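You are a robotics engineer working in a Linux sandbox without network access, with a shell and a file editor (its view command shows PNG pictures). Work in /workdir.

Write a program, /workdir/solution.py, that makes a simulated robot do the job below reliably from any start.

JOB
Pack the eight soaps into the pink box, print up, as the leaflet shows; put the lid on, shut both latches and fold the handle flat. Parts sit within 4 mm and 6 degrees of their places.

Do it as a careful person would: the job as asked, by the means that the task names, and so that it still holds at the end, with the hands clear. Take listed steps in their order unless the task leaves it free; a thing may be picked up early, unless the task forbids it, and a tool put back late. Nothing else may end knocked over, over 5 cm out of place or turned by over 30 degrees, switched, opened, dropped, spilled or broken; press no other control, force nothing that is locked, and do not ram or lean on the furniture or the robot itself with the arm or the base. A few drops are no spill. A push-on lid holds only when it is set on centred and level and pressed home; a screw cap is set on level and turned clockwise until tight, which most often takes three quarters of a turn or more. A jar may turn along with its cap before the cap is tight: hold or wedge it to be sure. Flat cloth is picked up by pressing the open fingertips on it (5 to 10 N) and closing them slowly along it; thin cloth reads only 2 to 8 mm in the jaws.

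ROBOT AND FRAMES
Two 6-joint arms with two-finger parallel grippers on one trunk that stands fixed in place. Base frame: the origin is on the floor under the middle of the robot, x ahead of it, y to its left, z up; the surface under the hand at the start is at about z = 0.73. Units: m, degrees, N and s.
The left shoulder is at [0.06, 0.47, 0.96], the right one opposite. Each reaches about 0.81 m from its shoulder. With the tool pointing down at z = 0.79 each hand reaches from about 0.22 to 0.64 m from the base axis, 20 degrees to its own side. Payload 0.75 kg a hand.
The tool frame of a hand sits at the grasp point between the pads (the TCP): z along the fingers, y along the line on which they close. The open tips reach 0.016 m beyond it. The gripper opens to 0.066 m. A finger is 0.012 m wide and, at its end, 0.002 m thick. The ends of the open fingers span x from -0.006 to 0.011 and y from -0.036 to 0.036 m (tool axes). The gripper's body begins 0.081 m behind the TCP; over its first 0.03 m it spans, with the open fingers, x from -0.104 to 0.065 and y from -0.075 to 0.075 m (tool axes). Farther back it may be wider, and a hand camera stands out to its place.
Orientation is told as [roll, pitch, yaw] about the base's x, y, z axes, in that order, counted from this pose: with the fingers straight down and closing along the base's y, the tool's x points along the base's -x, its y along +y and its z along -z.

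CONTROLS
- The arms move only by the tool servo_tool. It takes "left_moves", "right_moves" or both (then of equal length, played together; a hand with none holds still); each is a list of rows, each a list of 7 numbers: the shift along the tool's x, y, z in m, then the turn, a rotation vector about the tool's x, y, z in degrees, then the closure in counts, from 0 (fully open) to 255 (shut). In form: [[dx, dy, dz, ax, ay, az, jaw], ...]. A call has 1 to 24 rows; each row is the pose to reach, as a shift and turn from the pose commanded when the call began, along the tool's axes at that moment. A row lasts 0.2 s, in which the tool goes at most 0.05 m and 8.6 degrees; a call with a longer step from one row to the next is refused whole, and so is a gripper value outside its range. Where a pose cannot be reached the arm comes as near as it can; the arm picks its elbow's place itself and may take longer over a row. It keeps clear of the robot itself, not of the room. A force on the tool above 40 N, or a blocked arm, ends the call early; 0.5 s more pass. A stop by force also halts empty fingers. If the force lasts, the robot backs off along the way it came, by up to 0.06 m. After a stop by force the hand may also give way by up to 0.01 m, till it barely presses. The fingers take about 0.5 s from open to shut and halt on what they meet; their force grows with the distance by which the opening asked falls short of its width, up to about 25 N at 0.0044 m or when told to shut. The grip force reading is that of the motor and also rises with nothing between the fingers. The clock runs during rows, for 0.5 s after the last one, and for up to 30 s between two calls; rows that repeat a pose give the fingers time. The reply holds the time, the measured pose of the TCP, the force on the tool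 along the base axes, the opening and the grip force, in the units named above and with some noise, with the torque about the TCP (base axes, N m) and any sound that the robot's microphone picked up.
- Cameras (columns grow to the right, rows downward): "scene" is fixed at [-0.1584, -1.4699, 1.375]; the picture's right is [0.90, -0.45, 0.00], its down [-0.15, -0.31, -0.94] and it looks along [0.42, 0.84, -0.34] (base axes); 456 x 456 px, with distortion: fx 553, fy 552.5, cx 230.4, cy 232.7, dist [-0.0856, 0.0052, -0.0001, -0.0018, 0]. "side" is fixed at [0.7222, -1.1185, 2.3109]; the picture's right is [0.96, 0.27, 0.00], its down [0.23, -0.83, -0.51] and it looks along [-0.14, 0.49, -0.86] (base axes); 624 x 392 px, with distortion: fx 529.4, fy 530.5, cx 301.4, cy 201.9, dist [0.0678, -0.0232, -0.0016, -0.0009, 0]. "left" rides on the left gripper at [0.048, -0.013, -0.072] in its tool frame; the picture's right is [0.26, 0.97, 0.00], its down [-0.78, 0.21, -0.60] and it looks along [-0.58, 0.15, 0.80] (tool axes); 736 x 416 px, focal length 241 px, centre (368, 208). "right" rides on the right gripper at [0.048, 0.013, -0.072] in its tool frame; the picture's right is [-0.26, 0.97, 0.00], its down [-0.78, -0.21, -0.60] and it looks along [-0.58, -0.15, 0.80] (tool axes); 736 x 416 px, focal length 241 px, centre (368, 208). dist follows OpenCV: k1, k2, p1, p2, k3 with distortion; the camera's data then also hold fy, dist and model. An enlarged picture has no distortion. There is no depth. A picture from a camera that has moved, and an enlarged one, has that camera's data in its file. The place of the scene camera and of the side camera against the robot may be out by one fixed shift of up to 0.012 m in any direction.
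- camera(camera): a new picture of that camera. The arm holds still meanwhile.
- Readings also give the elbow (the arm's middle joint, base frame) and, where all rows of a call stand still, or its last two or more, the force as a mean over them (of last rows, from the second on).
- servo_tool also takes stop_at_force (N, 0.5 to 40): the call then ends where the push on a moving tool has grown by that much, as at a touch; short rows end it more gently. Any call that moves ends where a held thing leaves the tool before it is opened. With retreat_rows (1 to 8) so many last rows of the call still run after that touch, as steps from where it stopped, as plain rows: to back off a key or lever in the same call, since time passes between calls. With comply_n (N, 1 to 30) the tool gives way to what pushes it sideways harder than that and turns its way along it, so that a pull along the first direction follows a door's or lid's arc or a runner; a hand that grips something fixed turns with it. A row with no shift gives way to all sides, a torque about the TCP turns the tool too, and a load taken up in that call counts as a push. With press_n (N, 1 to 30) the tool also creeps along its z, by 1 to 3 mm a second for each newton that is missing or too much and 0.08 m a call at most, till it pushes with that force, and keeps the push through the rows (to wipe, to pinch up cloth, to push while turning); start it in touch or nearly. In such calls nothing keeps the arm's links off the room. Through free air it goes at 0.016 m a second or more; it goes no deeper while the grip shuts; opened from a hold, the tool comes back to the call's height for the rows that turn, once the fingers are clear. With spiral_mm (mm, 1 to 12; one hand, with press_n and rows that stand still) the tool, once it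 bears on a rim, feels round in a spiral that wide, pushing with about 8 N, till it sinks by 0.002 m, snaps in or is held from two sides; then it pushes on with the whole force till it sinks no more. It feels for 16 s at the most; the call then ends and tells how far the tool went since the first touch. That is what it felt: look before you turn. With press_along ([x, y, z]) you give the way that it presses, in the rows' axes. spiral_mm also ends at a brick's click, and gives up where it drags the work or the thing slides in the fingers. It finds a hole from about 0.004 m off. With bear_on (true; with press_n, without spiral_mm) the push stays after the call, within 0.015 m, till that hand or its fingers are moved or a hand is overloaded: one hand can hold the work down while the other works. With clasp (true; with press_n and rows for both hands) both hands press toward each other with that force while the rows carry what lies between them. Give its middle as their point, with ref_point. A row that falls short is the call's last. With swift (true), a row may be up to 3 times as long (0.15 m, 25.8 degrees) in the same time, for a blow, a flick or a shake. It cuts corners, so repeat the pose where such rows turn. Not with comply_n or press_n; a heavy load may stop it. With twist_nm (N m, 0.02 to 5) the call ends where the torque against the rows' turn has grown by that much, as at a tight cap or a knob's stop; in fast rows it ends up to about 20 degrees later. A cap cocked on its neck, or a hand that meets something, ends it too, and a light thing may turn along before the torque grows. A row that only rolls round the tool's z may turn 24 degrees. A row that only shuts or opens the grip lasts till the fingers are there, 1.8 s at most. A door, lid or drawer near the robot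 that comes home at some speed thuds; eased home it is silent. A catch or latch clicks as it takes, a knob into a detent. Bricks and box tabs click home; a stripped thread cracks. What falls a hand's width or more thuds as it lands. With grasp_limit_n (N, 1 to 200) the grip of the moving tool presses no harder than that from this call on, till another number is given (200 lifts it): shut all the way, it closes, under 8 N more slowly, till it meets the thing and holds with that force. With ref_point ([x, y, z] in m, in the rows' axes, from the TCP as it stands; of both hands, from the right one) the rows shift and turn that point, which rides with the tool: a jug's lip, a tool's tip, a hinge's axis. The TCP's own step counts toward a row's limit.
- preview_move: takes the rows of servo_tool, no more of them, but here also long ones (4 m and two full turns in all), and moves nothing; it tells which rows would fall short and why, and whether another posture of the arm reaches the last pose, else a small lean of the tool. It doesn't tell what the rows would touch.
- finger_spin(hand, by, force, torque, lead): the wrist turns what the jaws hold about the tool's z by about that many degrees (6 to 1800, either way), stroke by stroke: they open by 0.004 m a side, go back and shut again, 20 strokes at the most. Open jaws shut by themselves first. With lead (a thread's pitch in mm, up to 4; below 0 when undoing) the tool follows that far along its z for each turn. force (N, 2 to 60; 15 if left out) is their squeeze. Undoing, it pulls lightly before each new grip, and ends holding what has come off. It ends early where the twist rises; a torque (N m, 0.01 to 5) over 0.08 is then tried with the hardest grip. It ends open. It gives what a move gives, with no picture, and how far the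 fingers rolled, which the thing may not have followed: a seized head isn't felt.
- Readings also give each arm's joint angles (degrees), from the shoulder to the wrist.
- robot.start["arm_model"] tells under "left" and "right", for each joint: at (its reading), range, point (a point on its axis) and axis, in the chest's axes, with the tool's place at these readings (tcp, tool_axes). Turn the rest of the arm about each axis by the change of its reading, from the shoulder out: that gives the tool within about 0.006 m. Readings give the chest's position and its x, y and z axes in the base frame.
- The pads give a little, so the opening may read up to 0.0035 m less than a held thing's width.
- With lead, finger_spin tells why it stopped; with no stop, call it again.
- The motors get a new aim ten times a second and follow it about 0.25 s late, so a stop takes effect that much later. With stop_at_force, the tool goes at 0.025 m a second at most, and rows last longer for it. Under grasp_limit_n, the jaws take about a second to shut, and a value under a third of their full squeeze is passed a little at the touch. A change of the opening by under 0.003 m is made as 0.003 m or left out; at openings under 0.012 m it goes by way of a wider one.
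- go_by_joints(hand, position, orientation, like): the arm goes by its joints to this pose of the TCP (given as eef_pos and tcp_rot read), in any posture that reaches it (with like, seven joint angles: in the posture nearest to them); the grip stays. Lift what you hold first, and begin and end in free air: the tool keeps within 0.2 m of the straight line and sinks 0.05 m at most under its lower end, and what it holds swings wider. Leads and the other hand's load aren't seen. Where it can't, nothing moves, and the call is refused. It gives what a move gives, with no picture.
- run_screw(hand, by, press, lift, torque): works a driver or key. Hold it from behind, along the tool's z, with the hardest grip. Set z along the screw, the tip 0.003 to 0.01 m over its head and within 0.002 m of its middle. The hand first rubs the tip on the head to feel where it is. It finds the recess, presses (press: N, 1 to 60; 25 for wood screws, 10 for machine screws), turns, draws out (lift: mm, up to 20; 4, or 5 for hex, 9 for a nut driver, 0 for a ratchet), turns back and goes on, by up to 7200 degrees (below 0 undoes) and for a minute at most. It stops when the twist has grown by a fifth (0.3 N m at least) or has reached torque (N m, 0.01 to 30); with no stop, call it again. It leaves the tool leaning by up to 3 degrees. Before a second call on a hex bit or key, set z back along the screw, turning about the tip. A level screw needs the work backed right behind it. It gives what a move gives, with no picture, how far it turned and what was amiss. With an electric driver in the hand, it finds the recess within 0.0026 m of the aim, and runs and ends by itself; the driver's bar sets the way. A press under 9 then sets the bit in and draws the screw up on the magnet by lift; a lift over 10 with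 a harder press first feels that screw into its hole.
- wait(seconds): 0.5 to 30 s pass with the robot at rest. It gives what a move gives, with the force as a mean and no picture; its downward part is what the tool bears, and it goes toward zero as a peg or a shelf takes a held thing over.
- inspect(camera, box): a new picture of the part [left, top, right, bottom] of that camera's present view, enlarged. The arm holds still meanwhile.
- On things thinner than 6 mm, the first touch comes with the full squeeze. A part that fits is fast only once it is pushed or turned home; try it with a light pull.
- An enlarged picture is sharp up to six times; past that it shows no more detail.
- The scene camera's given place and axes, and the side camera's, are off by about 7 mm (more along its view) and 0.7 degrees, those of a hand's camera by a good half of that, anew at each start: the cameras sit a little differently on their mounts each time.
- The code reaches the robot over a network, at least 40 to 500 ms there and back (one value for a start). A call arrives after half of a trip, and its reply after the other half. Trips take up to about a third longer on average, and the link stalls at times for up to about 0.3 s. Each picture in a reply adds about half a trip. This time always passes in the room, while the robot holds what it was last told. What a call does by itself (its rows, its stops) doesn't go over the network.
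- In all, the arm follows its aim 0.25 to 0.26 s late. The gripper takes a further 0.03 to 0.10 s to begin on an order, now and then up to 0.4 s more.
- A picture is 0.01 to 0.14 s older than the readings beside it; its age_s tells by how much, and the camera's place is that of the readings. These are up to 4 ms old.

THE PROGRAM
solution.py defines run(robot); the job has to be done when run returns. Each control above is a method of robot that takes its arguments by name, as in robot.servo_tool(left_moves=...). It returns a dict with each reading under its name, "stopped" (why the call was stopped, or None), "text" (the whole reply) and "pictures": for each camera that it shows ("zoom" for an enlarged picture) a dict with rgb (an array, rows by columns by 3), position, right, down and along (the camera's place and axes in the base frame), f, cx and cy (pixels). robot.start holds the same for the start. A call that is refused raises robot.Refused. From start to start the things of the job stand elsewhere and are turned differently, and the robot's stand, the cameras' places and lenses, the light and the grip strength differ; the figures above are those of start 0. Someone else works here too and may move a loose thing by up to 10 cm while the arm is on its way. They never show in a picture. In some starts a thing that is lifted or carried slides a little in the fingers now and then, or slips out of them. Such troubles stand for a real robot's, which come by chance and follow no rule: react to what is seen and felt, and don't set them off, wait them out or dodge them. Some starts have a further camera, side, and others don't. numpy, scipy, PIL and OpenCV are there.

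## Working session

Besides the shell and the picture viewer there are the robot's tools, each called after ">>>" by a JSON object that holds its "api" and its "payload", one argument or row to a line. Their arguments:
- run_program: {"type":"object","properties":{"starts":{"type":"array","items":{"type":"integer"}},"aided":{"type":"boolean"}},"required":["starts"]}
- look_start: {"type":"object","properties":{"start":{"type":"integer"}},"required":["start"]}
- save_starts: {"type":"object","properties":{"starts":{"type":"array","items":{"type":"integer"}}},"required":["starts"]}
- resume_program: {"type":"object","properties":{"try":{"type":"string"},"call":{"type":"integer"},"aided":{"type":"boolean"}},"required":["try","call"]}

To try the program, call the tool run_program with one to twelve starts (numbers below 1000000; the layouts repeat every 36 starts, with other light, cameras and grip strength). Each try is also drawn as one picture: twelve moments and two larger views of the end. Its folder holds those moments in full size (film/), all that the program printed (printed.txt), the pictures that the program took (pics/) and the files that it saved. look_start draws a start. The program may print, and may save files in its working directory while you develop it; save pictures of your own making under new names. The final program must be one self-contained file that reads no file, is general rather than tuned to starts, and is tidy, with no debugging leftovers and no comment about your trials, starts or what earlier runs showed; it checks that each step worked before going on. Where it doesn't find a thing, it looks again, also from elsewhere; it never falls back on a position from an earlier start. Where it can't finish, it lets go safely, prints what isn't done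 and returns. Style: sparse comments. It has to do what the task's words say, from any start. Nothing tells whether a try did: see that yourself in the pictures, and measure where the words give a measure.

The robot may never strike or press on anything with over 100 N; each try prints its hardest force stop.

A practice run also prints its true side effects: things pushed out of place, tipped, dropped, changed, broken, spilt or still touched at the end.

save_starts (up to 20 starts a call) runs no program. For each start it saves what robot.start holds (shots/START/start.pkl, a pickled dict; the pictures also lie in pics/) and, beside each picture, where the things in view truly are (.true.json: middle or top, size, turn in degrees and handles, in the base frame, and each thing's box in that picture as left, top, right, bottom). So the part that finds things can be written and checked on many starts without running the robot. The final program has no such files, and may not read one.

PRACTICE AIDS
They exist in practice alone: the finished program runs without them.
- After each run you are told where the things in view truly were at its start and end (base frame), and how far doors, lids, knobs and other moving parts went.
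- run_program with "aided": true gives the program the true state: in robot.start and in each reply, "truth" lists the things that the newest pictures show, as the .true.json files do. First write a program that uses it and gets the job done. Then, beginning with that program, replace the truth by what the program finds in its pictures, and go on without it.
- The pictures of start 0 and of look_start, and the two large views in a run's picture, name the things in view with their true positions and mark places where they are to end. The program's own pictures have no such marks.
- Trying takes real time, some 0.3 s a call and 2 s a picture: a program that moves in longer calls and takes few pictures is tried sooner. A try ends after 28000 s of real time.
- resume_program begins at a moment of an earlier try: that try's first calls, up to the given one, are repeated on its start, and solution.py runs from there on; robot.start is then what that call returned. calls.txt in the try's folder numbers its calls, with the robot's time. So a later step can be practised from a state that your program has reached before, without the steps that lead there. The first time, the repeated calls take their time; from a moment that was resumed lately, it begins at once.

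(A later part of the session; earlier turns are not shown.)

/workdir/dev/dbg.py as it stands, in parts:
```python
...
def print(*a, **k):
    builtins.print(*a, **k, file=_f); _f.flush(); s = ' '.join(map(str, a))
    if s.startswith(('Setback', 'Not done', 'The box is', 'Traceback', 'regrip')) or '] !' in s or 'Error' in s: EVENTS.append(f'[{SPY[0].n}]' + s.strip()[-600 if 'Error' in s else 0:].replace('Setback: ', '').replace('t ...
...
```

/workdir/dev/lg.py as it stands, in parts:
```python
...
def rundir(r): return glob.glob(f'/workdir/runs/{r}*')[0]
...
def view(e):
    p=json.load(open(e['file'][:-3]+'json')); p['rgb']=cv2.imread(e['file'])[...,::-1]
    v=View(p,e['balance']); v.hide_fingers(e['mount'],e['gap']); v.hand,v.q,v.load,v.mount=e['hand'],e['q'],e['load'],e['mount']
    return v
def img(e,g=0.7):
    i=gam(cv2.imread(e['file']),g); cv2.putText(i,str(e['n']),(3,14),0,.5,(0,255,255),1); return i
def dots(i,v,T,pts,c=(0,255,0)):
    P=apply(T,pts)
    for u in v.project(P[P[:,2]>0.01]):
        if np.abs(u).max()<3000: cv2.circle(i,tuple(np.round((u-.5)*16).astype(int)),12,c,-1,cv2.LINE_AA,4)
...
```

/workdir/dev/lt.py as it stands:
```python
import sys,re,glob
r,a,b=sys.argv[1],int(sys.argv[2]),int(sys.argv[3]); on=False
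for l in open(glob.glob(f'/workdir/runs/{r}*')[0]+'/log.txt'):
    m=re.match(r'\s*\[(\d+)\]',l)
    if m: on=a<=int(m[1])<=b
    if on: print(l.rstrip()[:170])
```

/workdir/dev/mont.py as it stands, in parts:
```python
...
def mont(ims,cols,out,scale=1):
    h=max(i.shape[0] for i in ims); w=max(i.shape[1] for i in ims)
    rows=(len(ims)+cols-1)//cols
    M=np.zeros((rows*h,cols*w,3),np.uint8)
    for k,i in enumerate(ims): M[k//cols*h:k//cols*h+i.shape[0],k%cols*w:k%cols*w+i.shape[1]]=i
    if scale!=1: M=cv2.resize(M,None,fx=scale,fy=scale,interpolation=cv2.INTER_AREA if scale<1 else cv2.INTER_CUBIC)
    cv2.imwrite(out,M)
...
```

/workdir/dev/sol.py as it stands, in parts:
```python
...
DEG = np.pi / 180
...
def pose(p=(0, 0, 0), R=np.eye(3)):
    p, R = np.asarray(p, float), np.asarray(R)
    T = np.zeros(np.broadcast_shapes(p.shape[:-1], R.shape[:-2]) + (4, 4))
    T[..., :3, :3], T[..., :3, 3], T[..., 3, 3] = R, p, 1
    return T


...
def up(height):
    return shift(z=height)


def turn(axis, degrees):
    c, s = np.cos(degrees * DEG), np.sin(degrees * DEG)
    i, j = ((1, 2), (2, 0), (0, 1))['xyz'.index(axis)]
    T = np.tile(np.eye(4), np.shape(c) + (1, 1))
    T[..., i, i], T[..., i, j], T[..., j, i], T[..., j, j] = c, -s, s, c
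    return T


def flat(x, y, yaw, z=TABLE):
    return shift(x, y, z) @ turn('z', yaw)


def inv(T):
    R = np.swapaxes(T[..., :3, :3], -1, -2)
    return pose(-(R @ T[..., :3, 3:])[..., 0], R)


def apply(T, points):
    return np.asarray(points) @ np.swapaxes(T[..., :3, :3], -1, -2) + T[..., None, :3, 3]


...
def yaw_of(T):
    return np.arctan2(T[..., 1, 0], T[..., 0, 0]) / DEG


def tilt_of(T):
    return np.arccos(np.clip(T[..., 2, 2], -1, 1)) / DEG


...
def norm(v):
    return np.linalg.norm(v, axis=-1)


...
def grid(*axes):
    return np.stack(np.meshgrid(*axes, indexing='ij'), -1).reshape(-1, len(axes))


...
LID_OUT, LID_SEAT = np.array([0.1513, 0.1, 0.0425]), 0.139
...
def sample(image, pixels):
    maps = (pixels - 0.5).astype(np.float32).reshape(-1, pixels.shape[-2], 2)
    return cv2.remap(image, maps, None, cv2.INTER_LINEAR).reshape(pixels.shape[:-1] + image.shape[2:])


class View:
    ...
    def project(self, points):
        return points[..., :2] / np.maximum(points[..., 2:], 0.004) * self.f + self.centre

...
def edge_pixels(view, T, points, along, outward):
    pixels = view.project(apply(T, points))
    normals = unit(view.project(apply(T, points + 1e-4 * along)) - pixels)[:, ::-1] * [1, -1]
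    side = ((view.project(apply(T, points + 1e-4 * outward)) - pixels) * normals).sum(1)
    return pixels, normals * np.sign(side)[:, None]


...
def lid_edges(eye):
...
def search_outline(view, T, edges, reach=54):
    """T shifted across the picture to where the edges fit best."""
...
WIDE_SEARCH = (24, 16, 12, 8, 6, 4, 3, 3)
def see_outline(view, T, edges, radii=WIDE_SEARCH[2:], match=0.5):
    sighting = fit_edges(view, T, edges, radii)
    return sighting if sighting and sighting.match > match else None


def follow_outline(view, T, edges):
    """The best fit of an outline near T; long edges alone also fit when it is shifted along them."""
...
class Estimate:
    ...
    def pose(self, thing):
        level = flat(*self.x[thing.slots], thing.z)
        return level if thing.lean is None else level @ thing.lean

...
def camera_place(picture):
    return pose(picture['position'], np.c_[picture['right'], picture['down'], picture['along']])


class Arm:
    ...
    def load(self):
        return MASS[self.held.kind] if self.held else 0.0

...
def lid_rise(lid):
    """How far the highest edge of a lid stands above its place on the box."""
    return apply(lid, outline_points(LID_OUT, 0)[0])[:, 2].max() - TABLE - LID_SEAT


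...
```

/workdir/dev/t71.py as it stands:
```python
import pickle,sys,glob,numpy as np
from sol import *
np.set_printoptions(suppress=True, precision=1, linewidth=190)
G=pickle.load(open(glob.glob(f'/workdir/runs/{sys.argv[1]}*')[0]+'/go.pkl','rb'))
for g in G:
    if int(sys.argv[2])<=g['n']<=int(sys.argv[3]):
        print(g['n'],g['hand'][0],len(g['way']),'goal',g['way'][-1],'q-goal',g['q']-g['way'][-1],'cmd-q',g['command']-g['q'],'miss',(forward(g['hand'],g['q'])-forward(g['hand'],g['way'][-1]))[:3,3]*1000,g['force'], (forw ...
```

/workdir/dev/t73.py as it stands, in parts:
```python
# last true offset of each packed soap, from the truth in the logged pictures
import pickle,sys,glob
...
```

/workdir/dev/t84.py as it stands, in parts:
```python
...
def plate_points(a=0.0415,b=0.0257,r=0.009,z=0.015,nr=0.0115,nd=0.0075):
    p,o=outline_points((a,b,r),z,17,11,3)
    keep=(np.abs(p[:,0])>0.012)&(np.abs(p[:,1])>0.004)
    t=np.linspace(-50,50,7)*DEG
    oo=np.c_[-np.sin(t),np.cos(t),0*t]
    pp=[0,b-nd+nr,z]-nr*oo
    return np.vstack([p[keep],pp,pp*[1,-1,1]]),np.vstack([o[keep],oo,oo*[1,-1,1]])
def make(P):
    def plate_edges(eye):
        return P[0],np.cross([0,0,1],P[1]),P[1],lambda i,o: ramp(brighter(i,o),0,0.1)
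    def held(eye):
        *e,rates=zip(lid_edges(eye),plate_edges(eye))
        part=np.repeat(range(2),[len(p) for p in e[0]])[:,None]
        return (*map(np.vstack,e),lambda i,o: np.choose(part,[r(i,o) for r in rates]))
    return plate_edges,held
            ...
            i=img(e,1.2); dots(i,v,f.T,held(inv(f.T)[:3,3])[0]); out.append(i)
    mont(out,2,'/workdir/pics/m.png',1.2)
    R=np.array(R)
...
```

```bash
cd /workdir/dev; cat > t87.py <<'E'
from t84 import *
P=plate_points(0.0415,0.02545,0.0113); pe,held=make(P); out=[]
for a in sys.argv[1:]:
    r,n=a.split(':'); d=[d for d in D if d['run']==r.replace('_','_start') and d['n']==int(n)][0]
    e=d['e']; v=view(e); T=inv(e['mount'])@e['grasp']; i=img(e,1.3); dots(i,v,T,held(inv(T)[:3,3])[0]); out.append(i[:300,60:660])
mont(out,2,'/workdir/pics/m.png',1.5)
E
python t87.py 028_196:502 028_196:495 028_191:556 028_191:564 029_229:465 037_225:546 2>&1 | tail -3; python - <<'E'
import pickle
print([(d['n']) for d in pickle.load(open('/workdir/dev/lidpics.pkl','rb')) if d['run']=='028_start196'])
E
```

```text
    r,n=a.split(':'); d=[d for d in D if d['run']==r.replace('_','_start') and d['n']==int(n)][0]
                        ~~~~~~~~~~~~~~~~~~~~~~~~~~~~~~~~~~~~~~~~~~~~~~~~~~~~~~~~~~~~~~~~~~~~~~^^^
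IndexError: list index out of range
[422, 426, 432, 438, 441, 447, 452, 455, 463, 472, 487, 491, 502, 505, 508, 526, 530, 534, 539]
```

```bash
cd /workdir/dev; python t87.py 028_196:502 028_196:491 028_191:556 028_191:564 029_229:465 037_225:546 2>&1 | tail -3
```

```text
(no output)
```

View /workdir/pics/m.png

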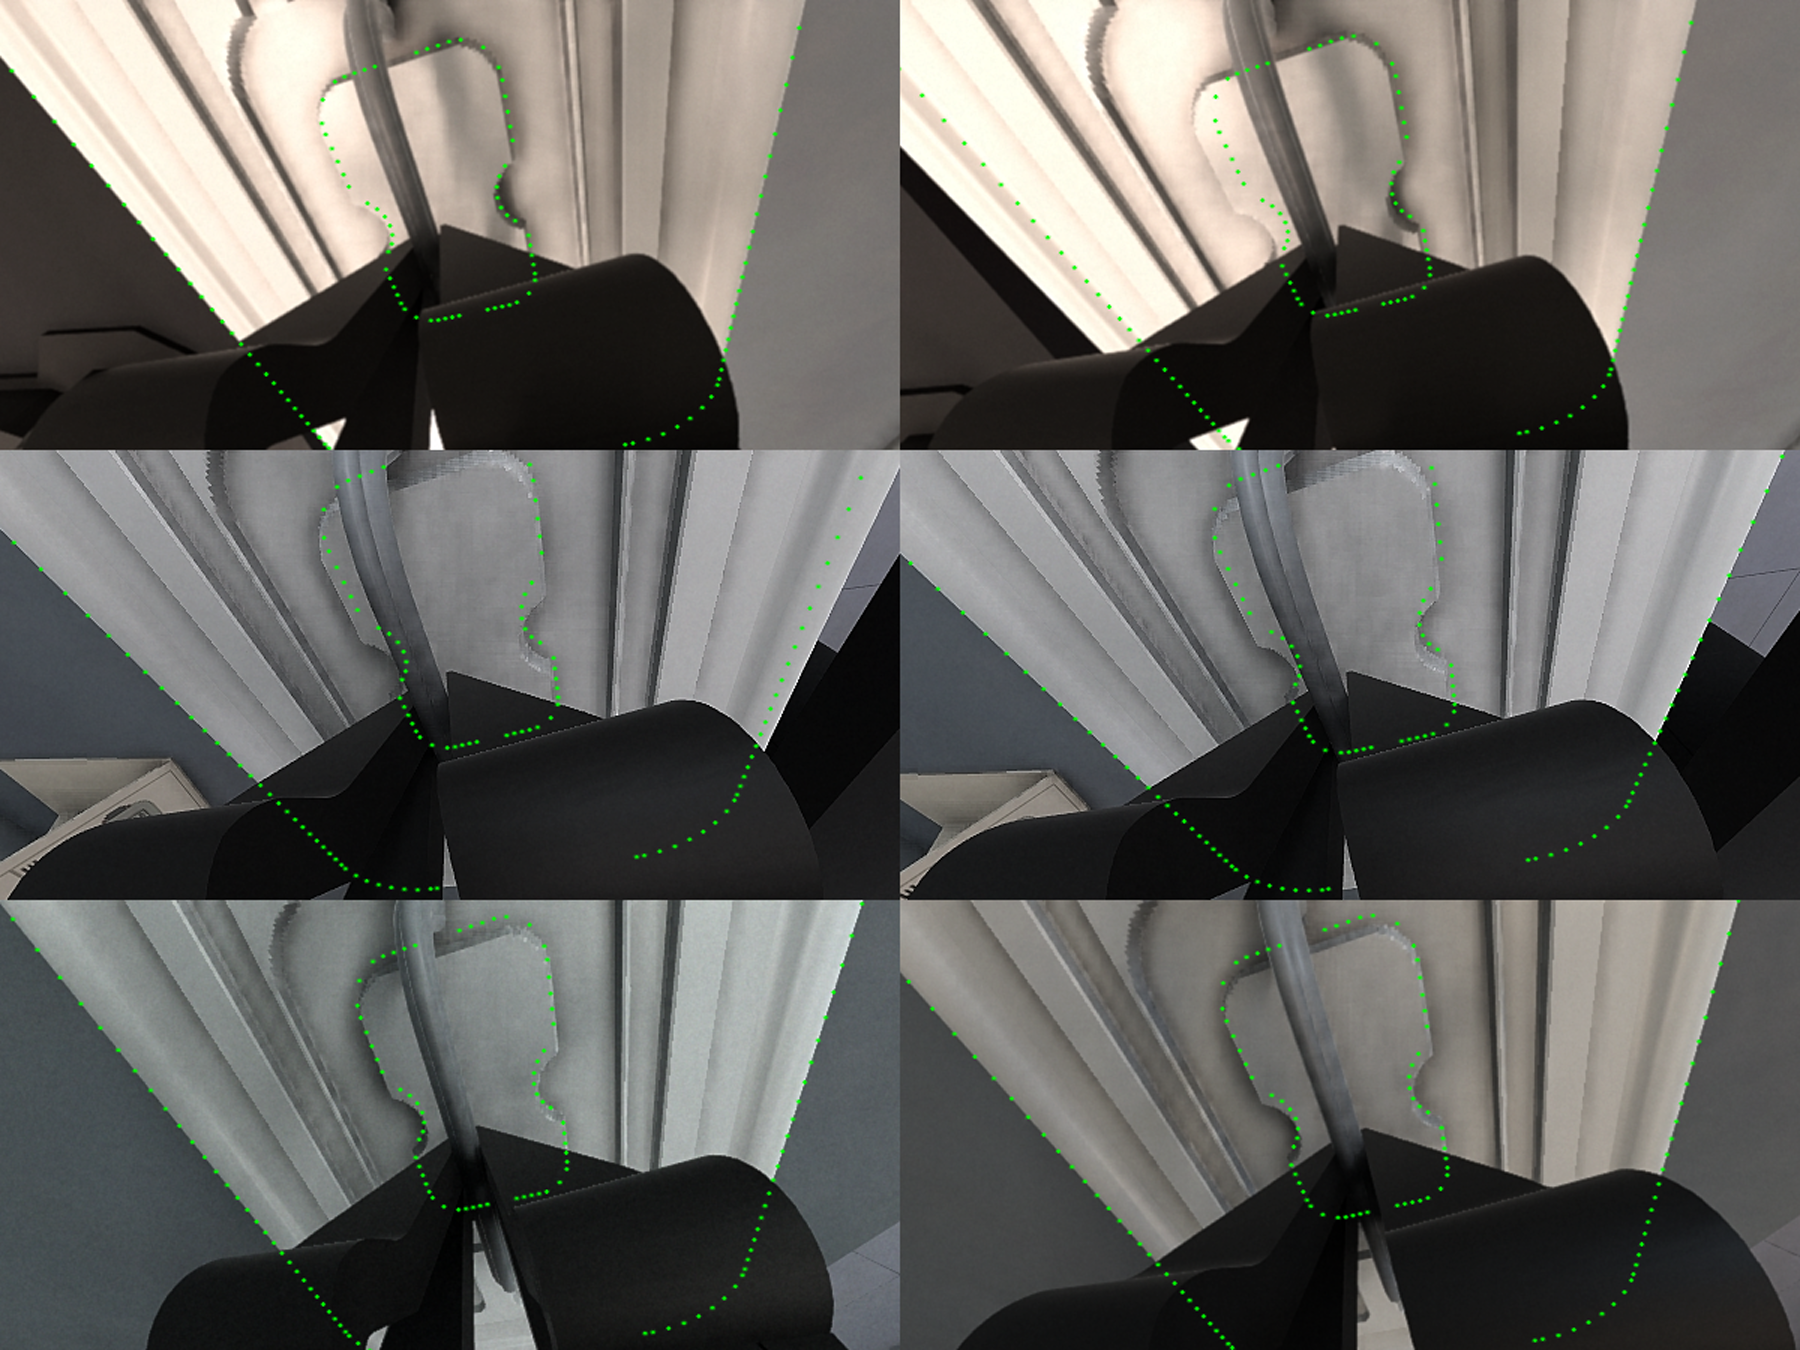

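```bash
cd /workdir/dev; cat > t88.py <<'E'
from t84 import *
import warnings,time; warnings.simplefilter('ignore')
a,b,r,z=map(float,sys.argv[1:5])
P=plate_points(a,b,r,z); pe,held=make(P)
def see_held(view,T,level):
    points,along,outward,rate=pe(None)
    normals=3*edge_pixels(view,level,points,along,outward)[1]
    steps=np.arange(-0.024,0.0241,0.001)
    shifts=grid(steps,steps,[0])
    pixels=view.project(apply(level,points+shifts[:,None]))
    score=(rate(sample(view.rgb,pixels-normals),sample(view.rgb,pixels+normals))*sample(view.free,pixels)).sum(1)
    found=level@pose(shifts[score.argmax()])
    fits=[see_outline(view,s,held,WIDE_SEARCH[k:],0.3) for s,k in ((T,5),(T,3),(found,3),(found,1),(found,0))]
    return max(filter(None,fits),key=lambda f:f.match-0.02*fits.index(f),default=None),fits
E=[];prev=None;t0=time.time()
for d in D:
    e=d['e']; v=view(e); old=inv(e['mount'])@e['grasp']
    T=old if d['first'] or prev is None else prev
    W=e['cam']@T; level=inv(e['cam'])@flat(*W[:2,3],yaw_of(W),W[2,3])
    f,fits=see_held(v,T,level); prev=f.T if f else T
    if not f: print(d['run'],d['n'],'none'); continue
    if d['tl'] and d['tb'] and norm(np.subtract(d['tl']['centre'],d['tb']['centre'])[:2])<0.03:
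        true=np.subtract(d['tl']['centre'],d['tb']['centre'])+[0,0,.075]; row=[]
        for T in (old,f.T):
            W=e['cam']@T; W=W@turn('z',180*(inv(T)[0,3]>0))
            c=apply(W,[[0,0,.0105]])[0]-d['box'][:3,3]
            row+=list(W[:3,:3].T@(c-true)*1000)+[tilt_of(W)-d['tl']['tilt']]
        E.append(row)
        if len(sys.argv)>5 and (np.abs(row[4:6]).max()>2.3 or abs(row[6]-1.7)>2.2 or f.match<0.62): print(d['run'],d['n'],np.round(row,1),[x and float(round(x.match,2)) for x in fits],d['tl']['tilt'])
        if len(sys.argv)>5 and d['tl']['centre'][2]<0.887: print('      down',d['run'],d['n'],'true off',(W[:3,:3].T@true*1000)[:2].round(1),d['tl']['centre'][2],'uphill deg',(W[2,:2]/DEG).round(1),'rise',round(lid_rise(W)*1000,1)) if d['tl']['centre'][2]>0.8805 or lid_rise(W)>0.004 else 0
    elif f.match<0.62 and len(sys.argv)>5: print(d['run'],d['n'],[x and float(round(x.match,2)) for x in fits])
E=np.array(E); print(len(E),'median',np.median(E,0).round(2),'\nstd',E.std(0).round(2),'\nmad',(1.48*np.median(np.abs(E-np.median(E,0)),0)).round(2),(time.time()-t0)/len(D))
E
python t88.py 0.0409 0.0253 0.0113 0.016 v
```

```text
      down 028_start181 470 true off [-3.  -0.8] 0.885 uphill deg [-2.  -0.9] rise 13.1
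      down 028_start191 514 true off [-3.4 -0.7] 0.885 uphill deg [-2.1 -0.9] rise 14.2
028_start191 533 [-3.4  2.5  1.4 -2.4 -0.9  0.2  4.5  0.5] [0.54, 0.68, 0.68, 0.67, 0.67] 3
028_start191 538 [-3.5  0.3  1.7 -0.8 -0.9  0.1  4.5  1. ] [0.62, 0.68, 0.67, 0.66, 0.65] 1
      down 028_start191 542 true off [-0.8  0.5] 0.885 uphill deg [-2.5  0.4] rise 15.0
028_start191 544 [-3.4 -0.3  1.7 -0.2 -1.1 -0.7  1.8 -0.3] [0.53, 0.62, 0.64, 0.64, 0.64] 3
028_start191 556 [-2.6  0.9 -2.1 -1.6 -0.8  1.3  5.2  0.4] [None, 0.7, 0.63, 0.59, 0.6] 3
028_start191 559 [-3.1  3.3  1.3 -1.6 -0.7  1.6  5.   1.3] [0.62, 0.66, 0.56, 0.62, 0.62] 3
028_start191 564 [-3.   0.5  1.2  1.1 -0.8  0.   4.2  1.4] [0.56, 0.6, 0.6, 0.57, 0.57] 0
      down 028_start191 564 true off [4.6 1.1] 0.88 uphill deg [1.1 0.9] rise 8.7
      down 028_start196 438 true off [ 1.5 -3.9] 0.885 uphill deg [ 0.7 -3.3] rise 14.9
      down 028_start196 491 true off [-0.2 -7.3] 0.886 uphill deg [ 0.2 -3.5] rise 15.2
      down 029_start216 457 true off [-0.5 -0.7] 0.881 uphill deg [-0.1  0.1] rise 3.1
      down 035_start238 674 true off [ 2.9 -1.4] 0.885 uphill deg [ 2.  -1.4] rise 14.4
      down 035_start242 490 true off [1.3 5.2] 0.885 uphill deg [0.2 3.1] rise 12.7
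      down 035_start242 507 true off [-1.4 -1.8] 0.885 uphill deg [-1.9  0.3] rise 12.9
      down 035_start242 518 true off [ 4.4 -0.9] 0.885 uphill deg [2.5 0.3] rise 14.5
      down 035_start283 513 true off [3.3 0.3] 0.885 uphill deg [ 2.3 -0.1] rise 13.5
      down 037_start298 544 true off [0.2 0.2] 0.881 uphill deg [ 0.8 -0. ] rise 5.4
      down 040_start403 540 true off [3.  4.3] 0.88 uphill deg [0.3 1. ] rise 6.3
      down 040_start421 498 true off [ 0.4 -3.6] 0.885 uphill deg [ 0.8 -2.2] rise 11.8
      down 040_start427 542 true off [-2.   0.6] 0.885 uphill deg [ 2.2 -0.1] rise 13.4
257 median [ 0.36 -0.28  1.69  0.05  0.17  0.11  1.79  0.15] 
std [2.59 2.63 2.17 0.93 0.83 0.83 0.67 0.37] 
mad [1.62 1.41 0.65 0.66 0.96 0.94 0.59 0.33] 0.08958299027935061
```

```bash
cd /workdir/dev; cat > t89.py <<'E'
from t84 import *
r='040_start427'; L=load(r); d=rundir(r)
calls=[l.split() for l in open(d+'/calls.txt') if l[0].isdigit()]
cams=[int(c[0]) for c in calls if c[3] in('camera','inspect')]
files=sorted((f for f in glob.glob(d+'/pics/*.png') if not os.path.basename(f).startswith('000')),key=lambda f:int(os.path.basename(f).split('_')[0]))
m=dict(zip(cams,files)); print([c for c in cams if 578<c<592])
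e=dict(L[586]); e['file']=m[584]; e['n']=584
p=json.load(open(e['file'][:-3]+'json')); p0=json.load(open(L[586]['file'][:-3]+'json'))
cam=L[586]['cam']@inv(camera_place(p0))@camera_place(p)
v=view(e); T=inv(cam)@up(LID_SEAT)@e['poses'][0][1]
out=[]
def show(f,tag):
    W=cam@f.T; print(tag,round(f.match,2),round(f.seen,2),'rise',round(lid_rise(W)*1000,1),'tilt',tilt_of(W).round(1),((inv(T)@f.T)[:3,3]*1000).round(1))
    i=img(e,1.2); dots(i,v,f.T,lid_edges(inv(f.T)[:3,3])[0]); out.append(i)
show(follow_outline(v,T,lid_edges),'follow')
for k in (0,1,2,4): show(see_outline(v,T,lid_edges,WIDE_SEARCH[k:],0),k)
show(see_outline(v,search_outline(v,T@up(0.011),lid_edges),lid_edges,WIDE_SEARCH[2:],0),'raised')
mont(out,2,'/workdir/pics/m.png',1.1)
E
python t89.py
```

```text
[579, 580, 584, 586, 588, 590]
follow 0.87 0.82 rise 0.6 tilt 2.8 [ 0.   4.7 -7.7]
0 1.0 0.43 rise 22.2 tilt 4.4 [  7.4 -11.2  10.8]
1 0.84 0.81 rise 18.9 tilt 8.3 [7.1 6.1 0.2]
2 0.82 0.82 rise 6.4 tilt 4.5 [ 2.4  5.3 -5.3]
4 0.43 0.81 rise 3.1 tilt 2.2 [ 0.9 -0.4 -3.4]
raised 1.0 0.43 rise 22.3 tilt 4.4 [  7.4 -11.3  10.9]
```

View /workdir/pics/m.png

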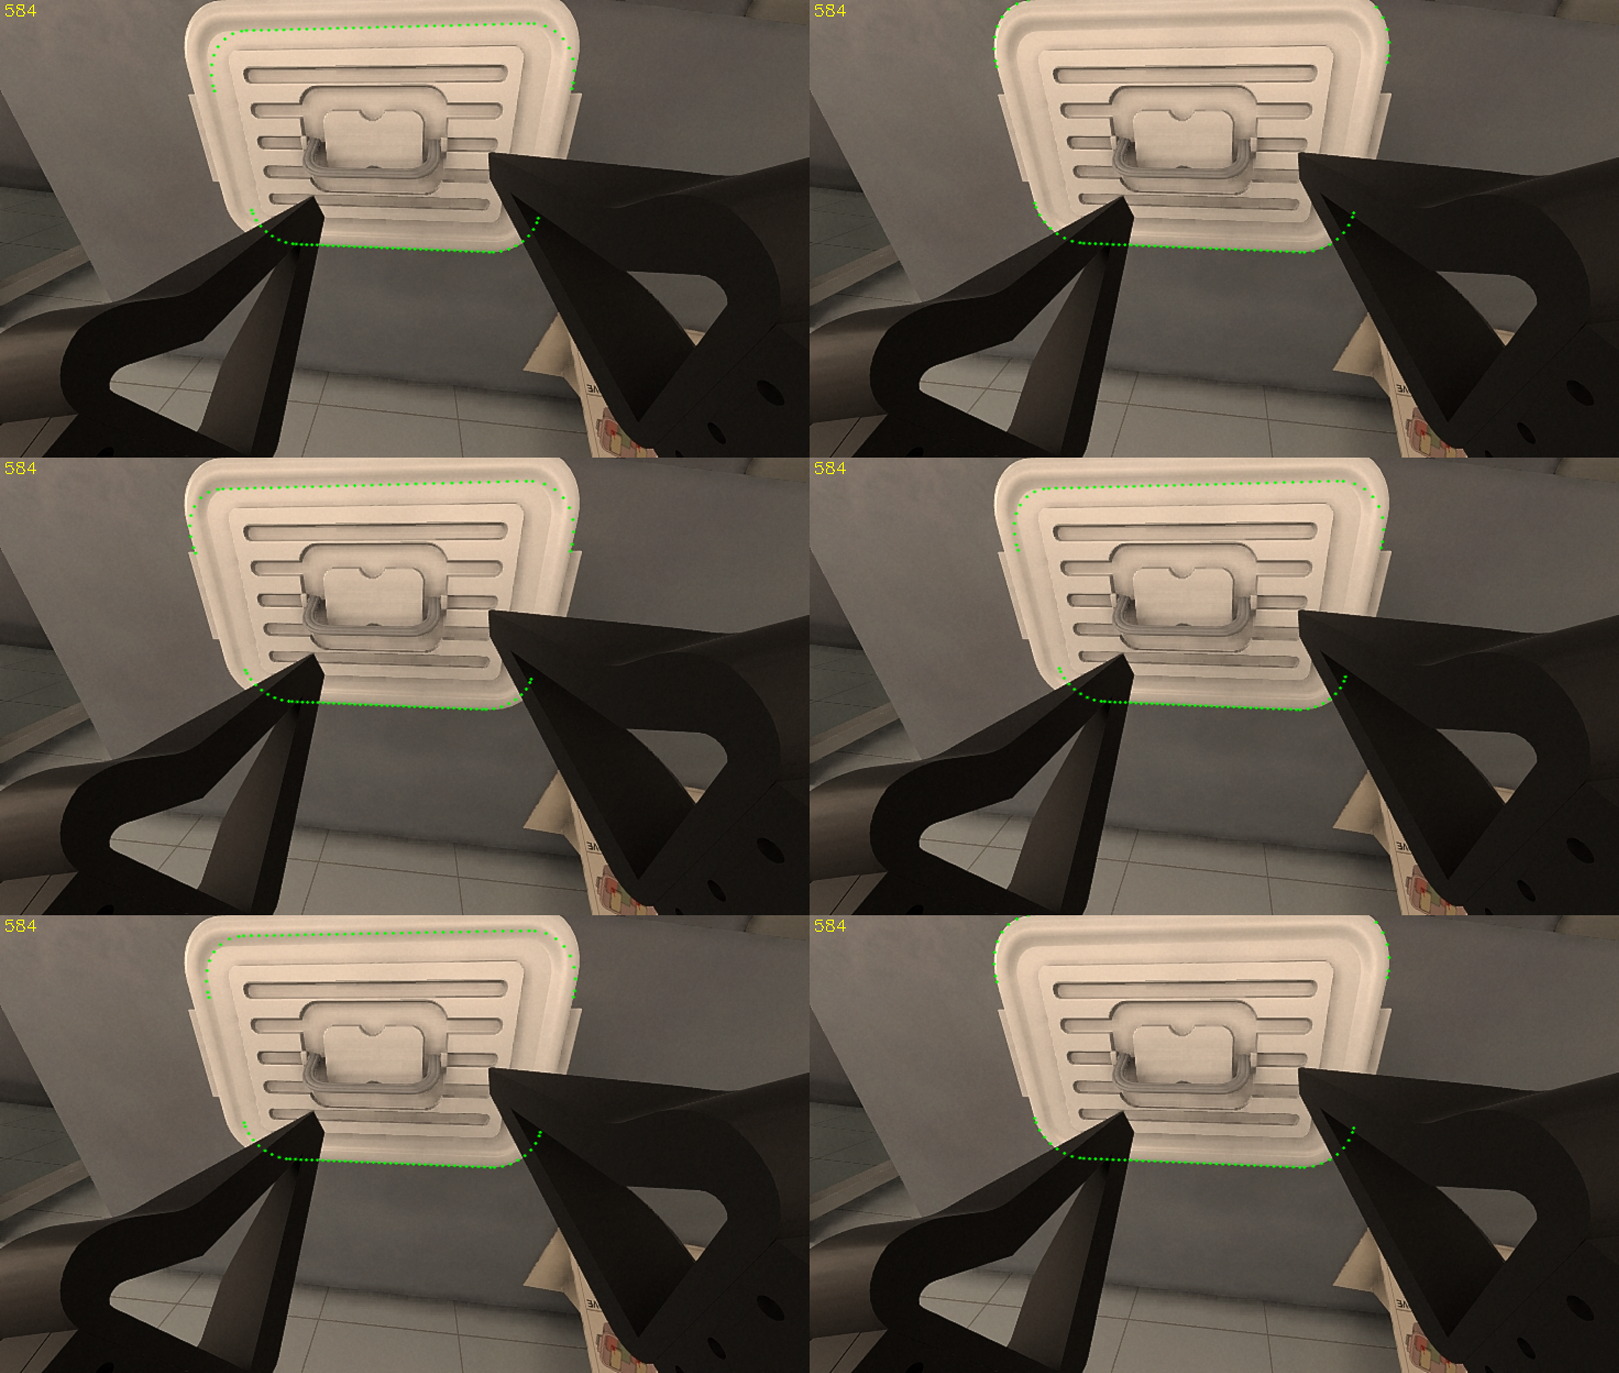

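```bash
cd /workdir/dev; python lt.py 040_start397 130 175 | cut -c1-260; grep -n "" ../runs/040_start397/calls.txt | sed -n 146,162p | cut -c1-200; python t71.py 040_start397 144 162; echo; python lt.py 040_start430 362 376 | cut -c1-260;  python t71.py 040_start430 364 374
```

```text
   [131] r sees b0.79  tip in red [-13.2   0.1 -14.8] [  -0.5  -15.  -179.7]
placing [11. -2.] 0.0041
   [137] r sees   tip in red [-13.4   0.2 -14.8] [  -0.6  -15.3 -179.6]
settled [-0.  -0.3  1.4] [-0.5 -0.3 -0.1]
   [139] r sees r0.86
   [142] r sees b0.92 r0.81 r0.88
PACKED 1 [ 0.1 -1.9] 0.9 true (array([-0.1, -1.7, -0.5]), np.float64(1.0))
-- checkpoint 142 cpu 23 wall 306
   [145] r sees g0.94
   [149] ! right hand out of reach, approached as far as the arm can: row 4 (row 4: the arm would meet the robot's body; short by 0.01 m and 0.0 degrees)
gap 0.0596 0.0
   [156] r sees   tip in green [ -3.8  -0.3 -10.8] [   0.5   -8.3 -180. ]
   [158] ! stopped in row 5 (right hand): the arm was blocked (hand on the robot's body); the commanded pose is now the measured one
Setback: stopped in row 5 (right hand): the arm was blocked (hand on the robot's body); the commanded pose is now the measured one
   [162] r sees   tip in green [ -3.3  -0.3 -11. ] [   0.7   -0.8 -179.8]
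   [166] r sees b0.92  tip in green [ -3.2  -0.3 -10.9] [   0.6   -0.6 -179.9]
   [168] r sees   tip in green [ -3.3  -0.3 -11. ] [   0.6   -0.8 -179.8]
station False False
   [171] r sees   tip in green [ -3.3  -0.3 -11. ] [   0.6   -0.7 -179.8]
146:146 291.4 s servo_tool
147:147 292.8 s servo_tool
148:148 294.1 s servo_tool
149:149 295.9 s servo_tool
150:150 297.2 s servo_tool
151:151 298.5 s servo_tool
152:152 299.8 s servo_tool
153:153 301.5 s servo_tool
154:154 304.4 s servo_tool
155:155 304.9 s camera
156:156 305.5 s camera
157:157 307.0 s go_by_joints
158:158 308.9 s servo_tool
159:159 310.4 s servo_tool
160:160 313.1 s servo_tool
161:161 313.5 s camera
162:162 314.1 s camera
146 r 1 goal [ 71.9  13.9  20.4   6.1  73.6 -15.5] q-goal [ 0.1  0.5  0.7  0.1 -0.6  0.1] cmd-q [ 0.2 -0.2  0.2  0.6 -0.2 -0.1] miss [-1.2  0.8  1.6] [-0.4 -0.4  0.4] [235. 136. 806.]
147 r 1 goal [ 71.8  14.4  21.2   6.2  73.  -15.4] q-goal [-0.1 -1.1 -1.4  0.2  0.9 -0. ] cmd-q [-0.   0.9  1.7  0.4 -1.  -0.1] miss [-0.2 -0.5 -4.9] [-0.1  3.4  1. ] [236. 134. 800.]
148 r 1 goal [ 71.8  13.3  19.1   6.4  74.6 -15.7] q-goal [-0.   0.1  0.3 -0.1 -0.1 -0.1] cmd-q [-0.   0.8  0.4  0.6 -0.3 -0. ] miss [ 0.4 -0.4 -0. ] [1.  2.1 0.2] [237. 135. 804.]
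149 r 1 goal [ 71.9  12.4  21.3   6.1  71.1 -15.6] q-goal [-0.1  0.3 -0.3 -0.2  1.1  0.2] cmd-q [ 0.3 -0.4  1.7  0.2 -1.3  0.6] miss [ 0.8 -2.   3.9] [1.4 1.8 1.2] [238. 133. 787.]
150 r 1 goal [ 71.9  12.3  21.3   6.1  71.  -15.6] q-goal [-0.1  0.3 -0.2 -0.2  1.1  0.2] cmd-q [ 0.3 -0.4  1.6  0.9 -1.4 -0.2] miss [ 0.5 -2.3  3.7] [-0.6 -2.2  2.1] [237. 133. 786.]
151 r 1 goal [ 71.9  12.3  21.3   6.1  71.  -15.6] q-goal [-0.   0.3 -0.  -0.2  1.   0.2] cmd-q [ 0.3 -0.5  1.4  0.9 -1.2 -0.2] miss [ 0.3 -2.4  3.3] [-1.4 -1.8  1.5] [237. 133. 786.]
152 r 1 goal [ 71.9  12.3  21.3   6.1  71.  -15.6] q-goal [-0.   0.2 -0.3 -0.2  1.2  0.1] cmd-q [ 0.3 -0.3  1.7  0.9 -1.5 -0.2] miss [ 0.3 -2.5  3. ] [-0.8 -1.7  1.9] [237. 132. 786.]
154 r 2 goal [ 71.9  14.5  17.3   5.8  78.1 -15. ] q-goal [ 0.  -0.8 -1.3  0.1  1.3  1.2] cmd-q [ 0.2  3.3  1.7  0.8 -1.6 -0.4] miss [-1.3 -1.6 -2.7] [-0.4  0.  -4.6] [235. 131. 823.]
160 r 3 goal [ 71.4  20.8  21.8   5.9  89.7 -12. ] q-goal [-0.1  0.3  0.8  0.2 -0.8  0.4] cmd-q [ 0.1  2.1 -0.4 -0.1  0.5  0.4] miss [ 0.2  0.4 -0.8] [ 1.9  4.  -4.8] [227.  90. 864.]

   [364] r sees r0.50 g0.92
station False False
   [367] r sees g0.91
   [369] ! right hand out of reach, approached as far as the arm can: row 1 (row 1: the arm would meet the robot's body; short by 0.004 m and 0.0 degrees)
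Setback: a finger landed on the green soap
move green carry right [ 0.245 -0.084] [0.27 0.  ] 90.0
   [373] r sees b0.95 r0.85 r0.88 g0.89 g0.96
   [376] r sees g0.92
station False False
365 r 1 goal [ 66.1  44.   75.8   1.4  69.7 153.9] q-goal [ 0.1 -0.3 -0.4 -0.3  0.4  0.1] cmd-q [-0.1 -0.5  0.7  0.4 -0.5 -0.3] miss [ 0.4  0.1 -0.7] [0.4 1.3 1.3] [232. -70. 818.]
368 r 1 goal [ 66.1  42.   76.4   1.2  67.  154.3] q-goal [ 0.1 -0.1  0.  -0.1 -0.1  0.2] cmd-q [ 0.1 -0.5  0.6  0.5 -0.3 -0.1] miss [-0.4  0.2 -0.7] [ 1.  -0.1  1.8] [232. -70. 798.]
369 r 1 goal [ 66.2  39.1  76.7   1.1  63.8 154.8] q-goal [ 0.1  2.5 -0.1  0.   2.6 -0.2] cmd-q [-0.2 -3.   0.8  0.5 -2.9  0.2] miss [-1.1  0.  21.3] [1.  0.6 0.2] [232. -70. 795.]
370 r 3 goal [ 66.3  52.4  68.6   1.   85.2 154.9] q-goal [-0.1  2.1 -1.7  0.3  2.8 -0.2] cmd-q [-0.2  0.3  1.9  0.2 -3.3  0.2] miss [-0.8 -0.3 25.6] [ 1.6  0.6 -2.5] [231. -71. 949.]
372 r 1 goal [ 35.7  66.8  51.1   9.2 104.2   1. ] q-goal [ 0.1  0.7  1.1  0.2 -0.7  0.2] cmd-q [-0.3  1.8 -0.9  0.2  0.2 -0.4] miss [-2.6  0.4 -0.7] [1.6 2.9 1.2] [ 376. -203. 1124.]
374 r 1 goal [ 66.2  52.6  67.9   1.   86.2 155.2] q-goal [-0.2 -1.3 -0.1  0.1  0.3 -0.6] cmd-q [ 0.2  0.3 -0.1 -0.  -0.1  0.4] miss [ 0.7 -1.7 -9.3] [1.1 1.2 1.9] [233. -72. 919.]
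```

```bash
cd /workdir/dev; cat src/f_plan.py; grep -h "robot's body\|blocked" ../runs/0[34]*/log.txt | cut -c1-220 | head -30
```

```text
# ---------------------------------------------------------------- making room and bringing things into reach

HOVER = shift(0, 0, 0.045)
WORK_Y = (-0.86, 0.4)
EFFORT = {'red': 3, 'green': 3, 'cream': 3, 'lid': 4, 'box': 7, 'leaflet': np.inf}
ELBOW_ROOM = {'box': 0.018, 'lid': 0.008, 'leaflet': 0.01, **dict.fromkeys(SOAP, 0.003)}


class Hold:
    """A way to take hold of a thing: to carry it, to drag it by its top, or to slide it by its rim."""

    def __init__(self, how, hand, grip, cost, opening=OPEN, last_grip=None):
        self.how, self.hand, self.grip, self.cost, self.opening = how, hand, grip, cost, opening
        self.points, self.last_grip = gripper_points(opening), grip if last_grip is None else last_grip

    def grips(self, count):
        return between(self.grip, self.last_grip, np.linspace(0, 1, count))


class Move:
    def __init__(self, thing, hold, goal, cost, blockers, volume):
        self.thing, self.hold, self.goal, self.cost = thing, hold, goal, cost
        self.blockers, self.volume = blockers, volume


def either_way(how, hands, grips, opening=OPEN):
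    return [Hold(how, hand, turn('z', flip) @ grip, cost, opening)
            for hand in hands for grip, cost in grips for flip in (0, 180)]


SOAP_HOLDS = either_way('carry', HANDS, [(grip_pose(tilt, offset, 0.017), 1 + tilt / 60 - 20 * offset)
                                         for tilt, offset in ((0, 0), (15, 0), (30, 0), (40, -0.012))])
LID_HOLDS = either_way('carry', ['right'], [(shift(z=0.055) @ grip_pose(tilt, 0, 0.016), 1 + tilt / 30)
                                            for tilt in (0, 12, 25)], 0.04)
BOX_HOLDS = either_way('slide', ['right'], [(shift(x, y, BOX_HEIGHT) @ grip_pose(tilt), 1 + tilt / 40 + 5 * abs(x))
                                            for x, y, tilt in grid((-0.06, 0, 0.06), (-0.09, 0.09), (0, 20))], 0.045)

# Lean, how far toward the near end, roll and turn aside. Leaning by over 42 degrees, the tips need their broad side.
DRAG_STYLES = [(*style, aside)
               for style in ((-15, 0, 0), (15, 0, 0), (30, 0, 0), (37, 0.025, 0), (41, 0.06, 0), (48, 0.06, 90))
               for aside in (0, -25, 25, -50, 50) if abs(aside) < 50 or style[0] < 0]


def drag_holds(T):
    """Fingertips on a soap's top. For a far one they lean and take its near end, then straighten on the way."""
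    holds = []
    for hand, (tilt, nearer, roll, aside) in itertools.product(HANDS, DRAG_STYLES):
        away = unit(apply(inv(T), [SHOULDER[hand]])[0] * [-1, -1, 0])
        heading = turn('z', np.arctan2(away[1], away[0]) / DEG + aside)
        spot = shift(np.clip(-nearer * away[0], -0.028, 0.028)) @ heading
        first, last = spot @ turn('y', -np.array([tilt, min(tilt, 22)])) @ DOWN @ turn('z', roll) @ inv(TIP)
        cost = 2.5 + (abs(tilt) + roll / 2) / 60 + abs(aside) / 100
        holds.append(Hold('drag', hand, first, cost, 0 if roll else 0.02, last))
    return holds


class Planner:
    def __init__(self, estimate, layout, front, failures=(), bold=False):
        self.estimate, self.layout, self.front, self.failures, self.bold = estimate, layout, front, failures, bold

    def holds(self, thing):
        if thing.kind in SOAP:
            return SOAP_HOLDS + drag_holds(self.layout[thing])
        return LID_HOLDS if thing.kind == 'lid' else BOX_HOLDS

    def reach_cost(self, hold, tools):
        """For each row of tool poses: nothing if well within reach, endless if not all are reached."""
        cost = np.full(len(tools), np.inf)
        near = (joints(hold.hand, tools)[..., 2] > -6).all(1)
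        if near.any():
            q = self.estimate.joints(hold.hand, tools[near], 0.2)
            margin = np.min([joint_margin(q) - 2, q[..., 1] - (13 if hold.how == 'drag' else 10), q[..., 2] - 15,
                             1000 * body_gap(hold.hand, q, hold.points) - 5], (0, 2))
            smooth = (np.ptp(q[..., 3:], axis=1) < 170).all(1) | (tools.shape[1] < 3)
            cost[near] = np.where((margin > -2.5 * self.bold) & smooth, 0.5 * ramp(-margin, -15, 0), np.inf)
        for T in self.failures:
            cost += 1.5 * (norm(tools[:, 0] - T).max(1) < 0.2) * (norm(tools[:, 0, :3, 3] - T[:3, 3]) < 0.015)
        return cost

    def holding(self, hold, ways, others):
        """Cost and things in the way of the gripper, for each row of the thing's poses."""
        tools = ways @ hold.grips(ways.shape[1])
        if hold.how == 'carry':
            tools = np.concatenate([tools, HOVER @ tools], 1)
        cost = self.reach_cost(hold, tools)
        fine, blocked = np.isfinite(cost), np.zeros((len(ways), len(others)), bool)
        if fine.any():
            points = apply(tools[fine, :ways.shape[1]], hold.points).reshape(fine.sum(), -1, 3)
            room = gaps(others, points)
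            blocked[fine] = room < [ELBOW_ROOM[thing.kind] / (1 + self.bold) for thing in others]
            cost[fine] += 0.5 * ramp(-room.min(1), -0.015, 0)
        return cost, blocked

    def gripping(self, places, holds, others, fixed=()):
        """Cost of, things in the way of, and choice of the best of these holds at each place."""
        costs, blocks = zip(*(self.holding(hold, places[:, None], others) for hold in holds))
        costs = np.array(costs) + np.array([[hold.cost] for hold in holds])
        best = (costs + self.effort(np.array(blocks), others, fixed)).argmin(0)
        each = np.arange(len(places))
        return costs[best, each], np.array(blocks)[best, each], best

    @staticmethod
    def effort(blocked, others, fixed):
        return np.where(blocked, [np.inf if thing in fixed else EFFORT[thing.kind] for thing in others], 0).sum(-1)

    def places(self, thing, xs, ys, yaws):
        places = flat(*grid(xs, ys, yaws).T, thing.table_z)
        a, b = PRISMS[thing.kind][0][:2]
        feet = apply(places, grid([-a, a], [-b, b], [0]) * 0.75)
        return places[(feet[..., 0].min(1) > self.front) & (feet[..., 1].min(1) > WORK_Y[0])
                      & (feet[..., 1].max(1) < WORK_Y[1])]

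    def moves(self, thing, holds, goals, cost=0.0, blocked=False, fixed=()):
        """The best moves to any of these goals, one for each set of things in the way."""
        here, others, body = self.layout[thing], without(self.layout, thing), SPACE[thing.kind]
        if not len(goals):
            return []
        room = gaps(others, apply(goals, body))
        cost = cost + 0.6 * ramp(-room.min(1), -0.03, -0.01) + norm(goals[:, :2, 3] - here[:2, 3])
        blocked = blocked | (room < 0.01)
        usable = np.isfinite(cost + self.effort(blocked, others, fixed))
        goals, cost, blocked, found, swept = goals[usable], cost[usable], blocked[usable], {}, None
        for hold in holds if len(goals) else []:
            start_cost, start_blocked = self.holding(hold, here[None, None], others)
            if not np.isfinite(start_cost + self.effort(start_blocked, others, fixed))[0]:
                continue
            if hold.how == 'carry':
                ways, in_way = goals[:, None], blocked | start_blocked
            else:
                if swept is None:
                    swept = np.stack([between(here, goal, np.linspace(0, 1, 9)) for goal in goals])
                    room = np.min([gaps(others, apply(swept[:, i], body)) for i in range(1, 9)], 0)
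                    brushed = room < np.minimum(0.008, gaps(others, apply(here, body)) - 0.001)
                ways, in_way = swept[:, ::2], blocked | brushed
            way_cost, way_blocked = self.holding(hold, ways, others)
            in_way = in_way | way_blocked
            total = cost + hold.cost + start_cost + way_cost + self.effort(in_way, others, fixed)
            if hold.how == 'drag':
                total += np.where(np.abs(wrap(yaw_of(goals) - yaw_of(here))) < 1, 0, np.inf)
            for i in np.argsort(total)[:60]:
                blockers = tuple(itertools.compress(others, in_way[i]))
                if total[i] < (found[blockers].cost if blockers in found else np.inf):
                    way = np.stack([here, goals[i]]) if hold.how == 'carry' else swept[i]
                    volume = np.concatenate([apply(way @ hold.grips(len(way)), hold.points), apply(way, body)], 1)
                    found[blockers] = Move(thing, hold, goals[i], total[i], blockers, volume.reshape(-1, 3))
        return sorted(found.values(), key=lambda move: move.cost)

    def nearby(self, thing):
        x, y, yaw = *self.layout[thing][:2, 3], yaw_of(self.layout[thing])
        steps = np.array([-0.2, -0.16, -0.125, -0.095, -0.07, -0.045, -0.02, 0, 0.02, 0.045, 0.07, 0.1, 0.14, 0.2])
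        if thing.kind in SOAP:
            return self.places(thing, x + steps[:-3], y + steps, [yaw])
        return self.places(thing, x + steps[1:-2:2], y + steps[1::2], yaw + np.array([0, -25, 25, -60, 60]))

    def clearing(self, thing, pending=()):
        """Moves that take a thing out of the way of the pending moves, to where it can be taken again."""
        goals, others = self.nearby(thing), without(self.layout, thing)
        if thing.kind in SOAP:
            spread_out = self.places(thing, np.arange(0.27, 0.6, 0.04), np.arange(-0.75, 0.4, 0.04), [0, 90])
            goals = np.concatenate([goals, spread_out])
        for move in (move for move in pending if move.thing is not thing):
            volume = move.volume[move.volume[:, 2] < thing.table_z + PRISMS[thing.kind][-1][-1] + 0.03]
            volume = np.unique(np.round(volume / 0.008), axis=0) * 0.008
            if len(goals) and len(volume):
                goals = goals[gaps({thing: np.eye(4)}, apply(inv(goals), volume))[:, 0] > 0.018]
        if not len(goals):
            return []
        later = {**others, **{move.thing: move.goal for move in pending if move.thing.kind == 'box'}}
        fixed = [move.thing for move in pending if move.thing.kind != 'box' or len(pending) > 1]
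        if thing.kind == 'box':
            return self.moves(thing, BOX_HOLDS, goals, fixed=fixed)
        cost, blocked, _ = self.gripping(goals, SOAP_HOLDS if thing.kind in SOAP else LID_HOLDS, later, fixed)
        cost += self.effort(blocked, later, fixed + [other for other in later if other.kind == 'box'])
        return self.moves(thing, self.holds(thing), goals, cost - 1, fixed=fixed)

    def first_step(self, moves, pending=()):
        """The best of these moves if its way is free, else a move that helps to free it."""
        for move in moves[:4 if not pending else 2]:
            if not move.blockers:
                return move
            for blocker in move.blockers if len(pending) < 3 else ():
                step = self.first_step(self.clearing(blocker, (*pending, move)), (*pending, move))
                if step:
                    return step
        return None

    def taking(self, thing, holds, fixed):
        """The move, without a goal, of picking a thing up where it lies."""
        here, others = self.layout[thing], without(self.layout, thing)
        cost, blocked, choice = self.gripping(here[None], holds, others, fixed)
        cost, hold = (cost + self.effort(blocked, others, fixed))[0] - 1, holds[choice[0]]
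        blockers = tuple(itertools.compress(others, blocked[0]))
        return [Move(thing, hold, None, cost, blockers, apply(here @ hold.grip, hold.points))] if cost < np.inf else []

    def toward_pick(self, soaps, holds, fixed):
        """The next move toward picking up one of these soaps with one of these holds."""
        moves = [move for soap in soaps for move in self.taking(soap, holds, fixed)]
        if all(move.blockers for move in moves):
            for soap in soaps:
                others = without(self.layout, soap)
                goals = np.concatenate([self.nearby(soap), self.places(
                    soap, np.arange(0.27, 0.47, 0.02), np.arange(-0.12, 0.13, 0.02), np.arange(0, 360, 30))])
                cost, blocked, _ = self.gripping(goals, holds, others, fixed)
                moves += self.moves(soap, self.holds(soap), goals, cost - 1, blocked, fixed)
                if not self.taking(soap, SOAP_HOLDS, list(others)):
                    for move in self.clearing(soap):
                        move.cost += 1.5
                        moves += [move] if move.hold.how == 'drag' and not set(move.blockers) & set(fixed) else []
        return self.first_step(sorted(moves, key=lambda move: move.cost))

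    def stranded(self, soap, box, place):
        """Whether the box, standing at this place, would keep both arms from a soap."""
        fixed = {thing: T for thing, T in self.layout.items() if thing is soap or thing.kind == 'leaflet'}
        then, now = (Planner(self.estimate, {**fixed, box: T}, self.front, (), self.bold)
                     for T in (place, self.layout[box]))
        if then.taking(soap, SOAP_HOLDS, [box]):
            return False
        return bool(now.taking(soap, SOAP_HOLDS, [box])) or all(move.blockers for move in then.clearing(soap))

    def toward_box_place(self, box, goals, cost):
        """The next move toward having the box at the best of these places."""
        moves = self.moves(box, BOX_HOLDS, goals, cost)[:4]
        for move in moves:
            stranded = tuple(thing for thing in self.layout if thing.kind in SOAP and thing not in move.blockers
                             and self.stranded(thing, box, move.goal))
            move.blockers, move.cost = stranded + move.blockers, move.cost + 5 * len(stranded)
        return self.first_step(sorted(moves, key=lambda move: move.cost))


   [177] ! right hand out of reach, approached as far as the arm can: row 1 (row 1: the arm would meet the robot's body; short by 0.011 m and 1.0 degrees)
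   [184] ! right hand out of reach, approached as far as the arm can: row 1 (row 1: the arm would meet the robot's body; short by 0.006 m and 1.0 degrees)
   [149] ! right hand out of reach, approached as far as the arm can: row 4 (row 4: the arm would meet the robot's body; short by 0.01 m and 0.0 degrees)
   [158] ! stopped in row 5 (right hand): the arm was blocked (hand on the robot's body); the commanded pose is now the measured one
Setback: stopped in row 5 (right hand): the arm was blocked (hand on the robot's body); the commanded pose is now the measured one
   [369] ! right hand out of reach, approached as far as the arm can: row 1 (row 1: the arm would meet the robot's body; short by 0.004 m and 0.0 degrees)
```

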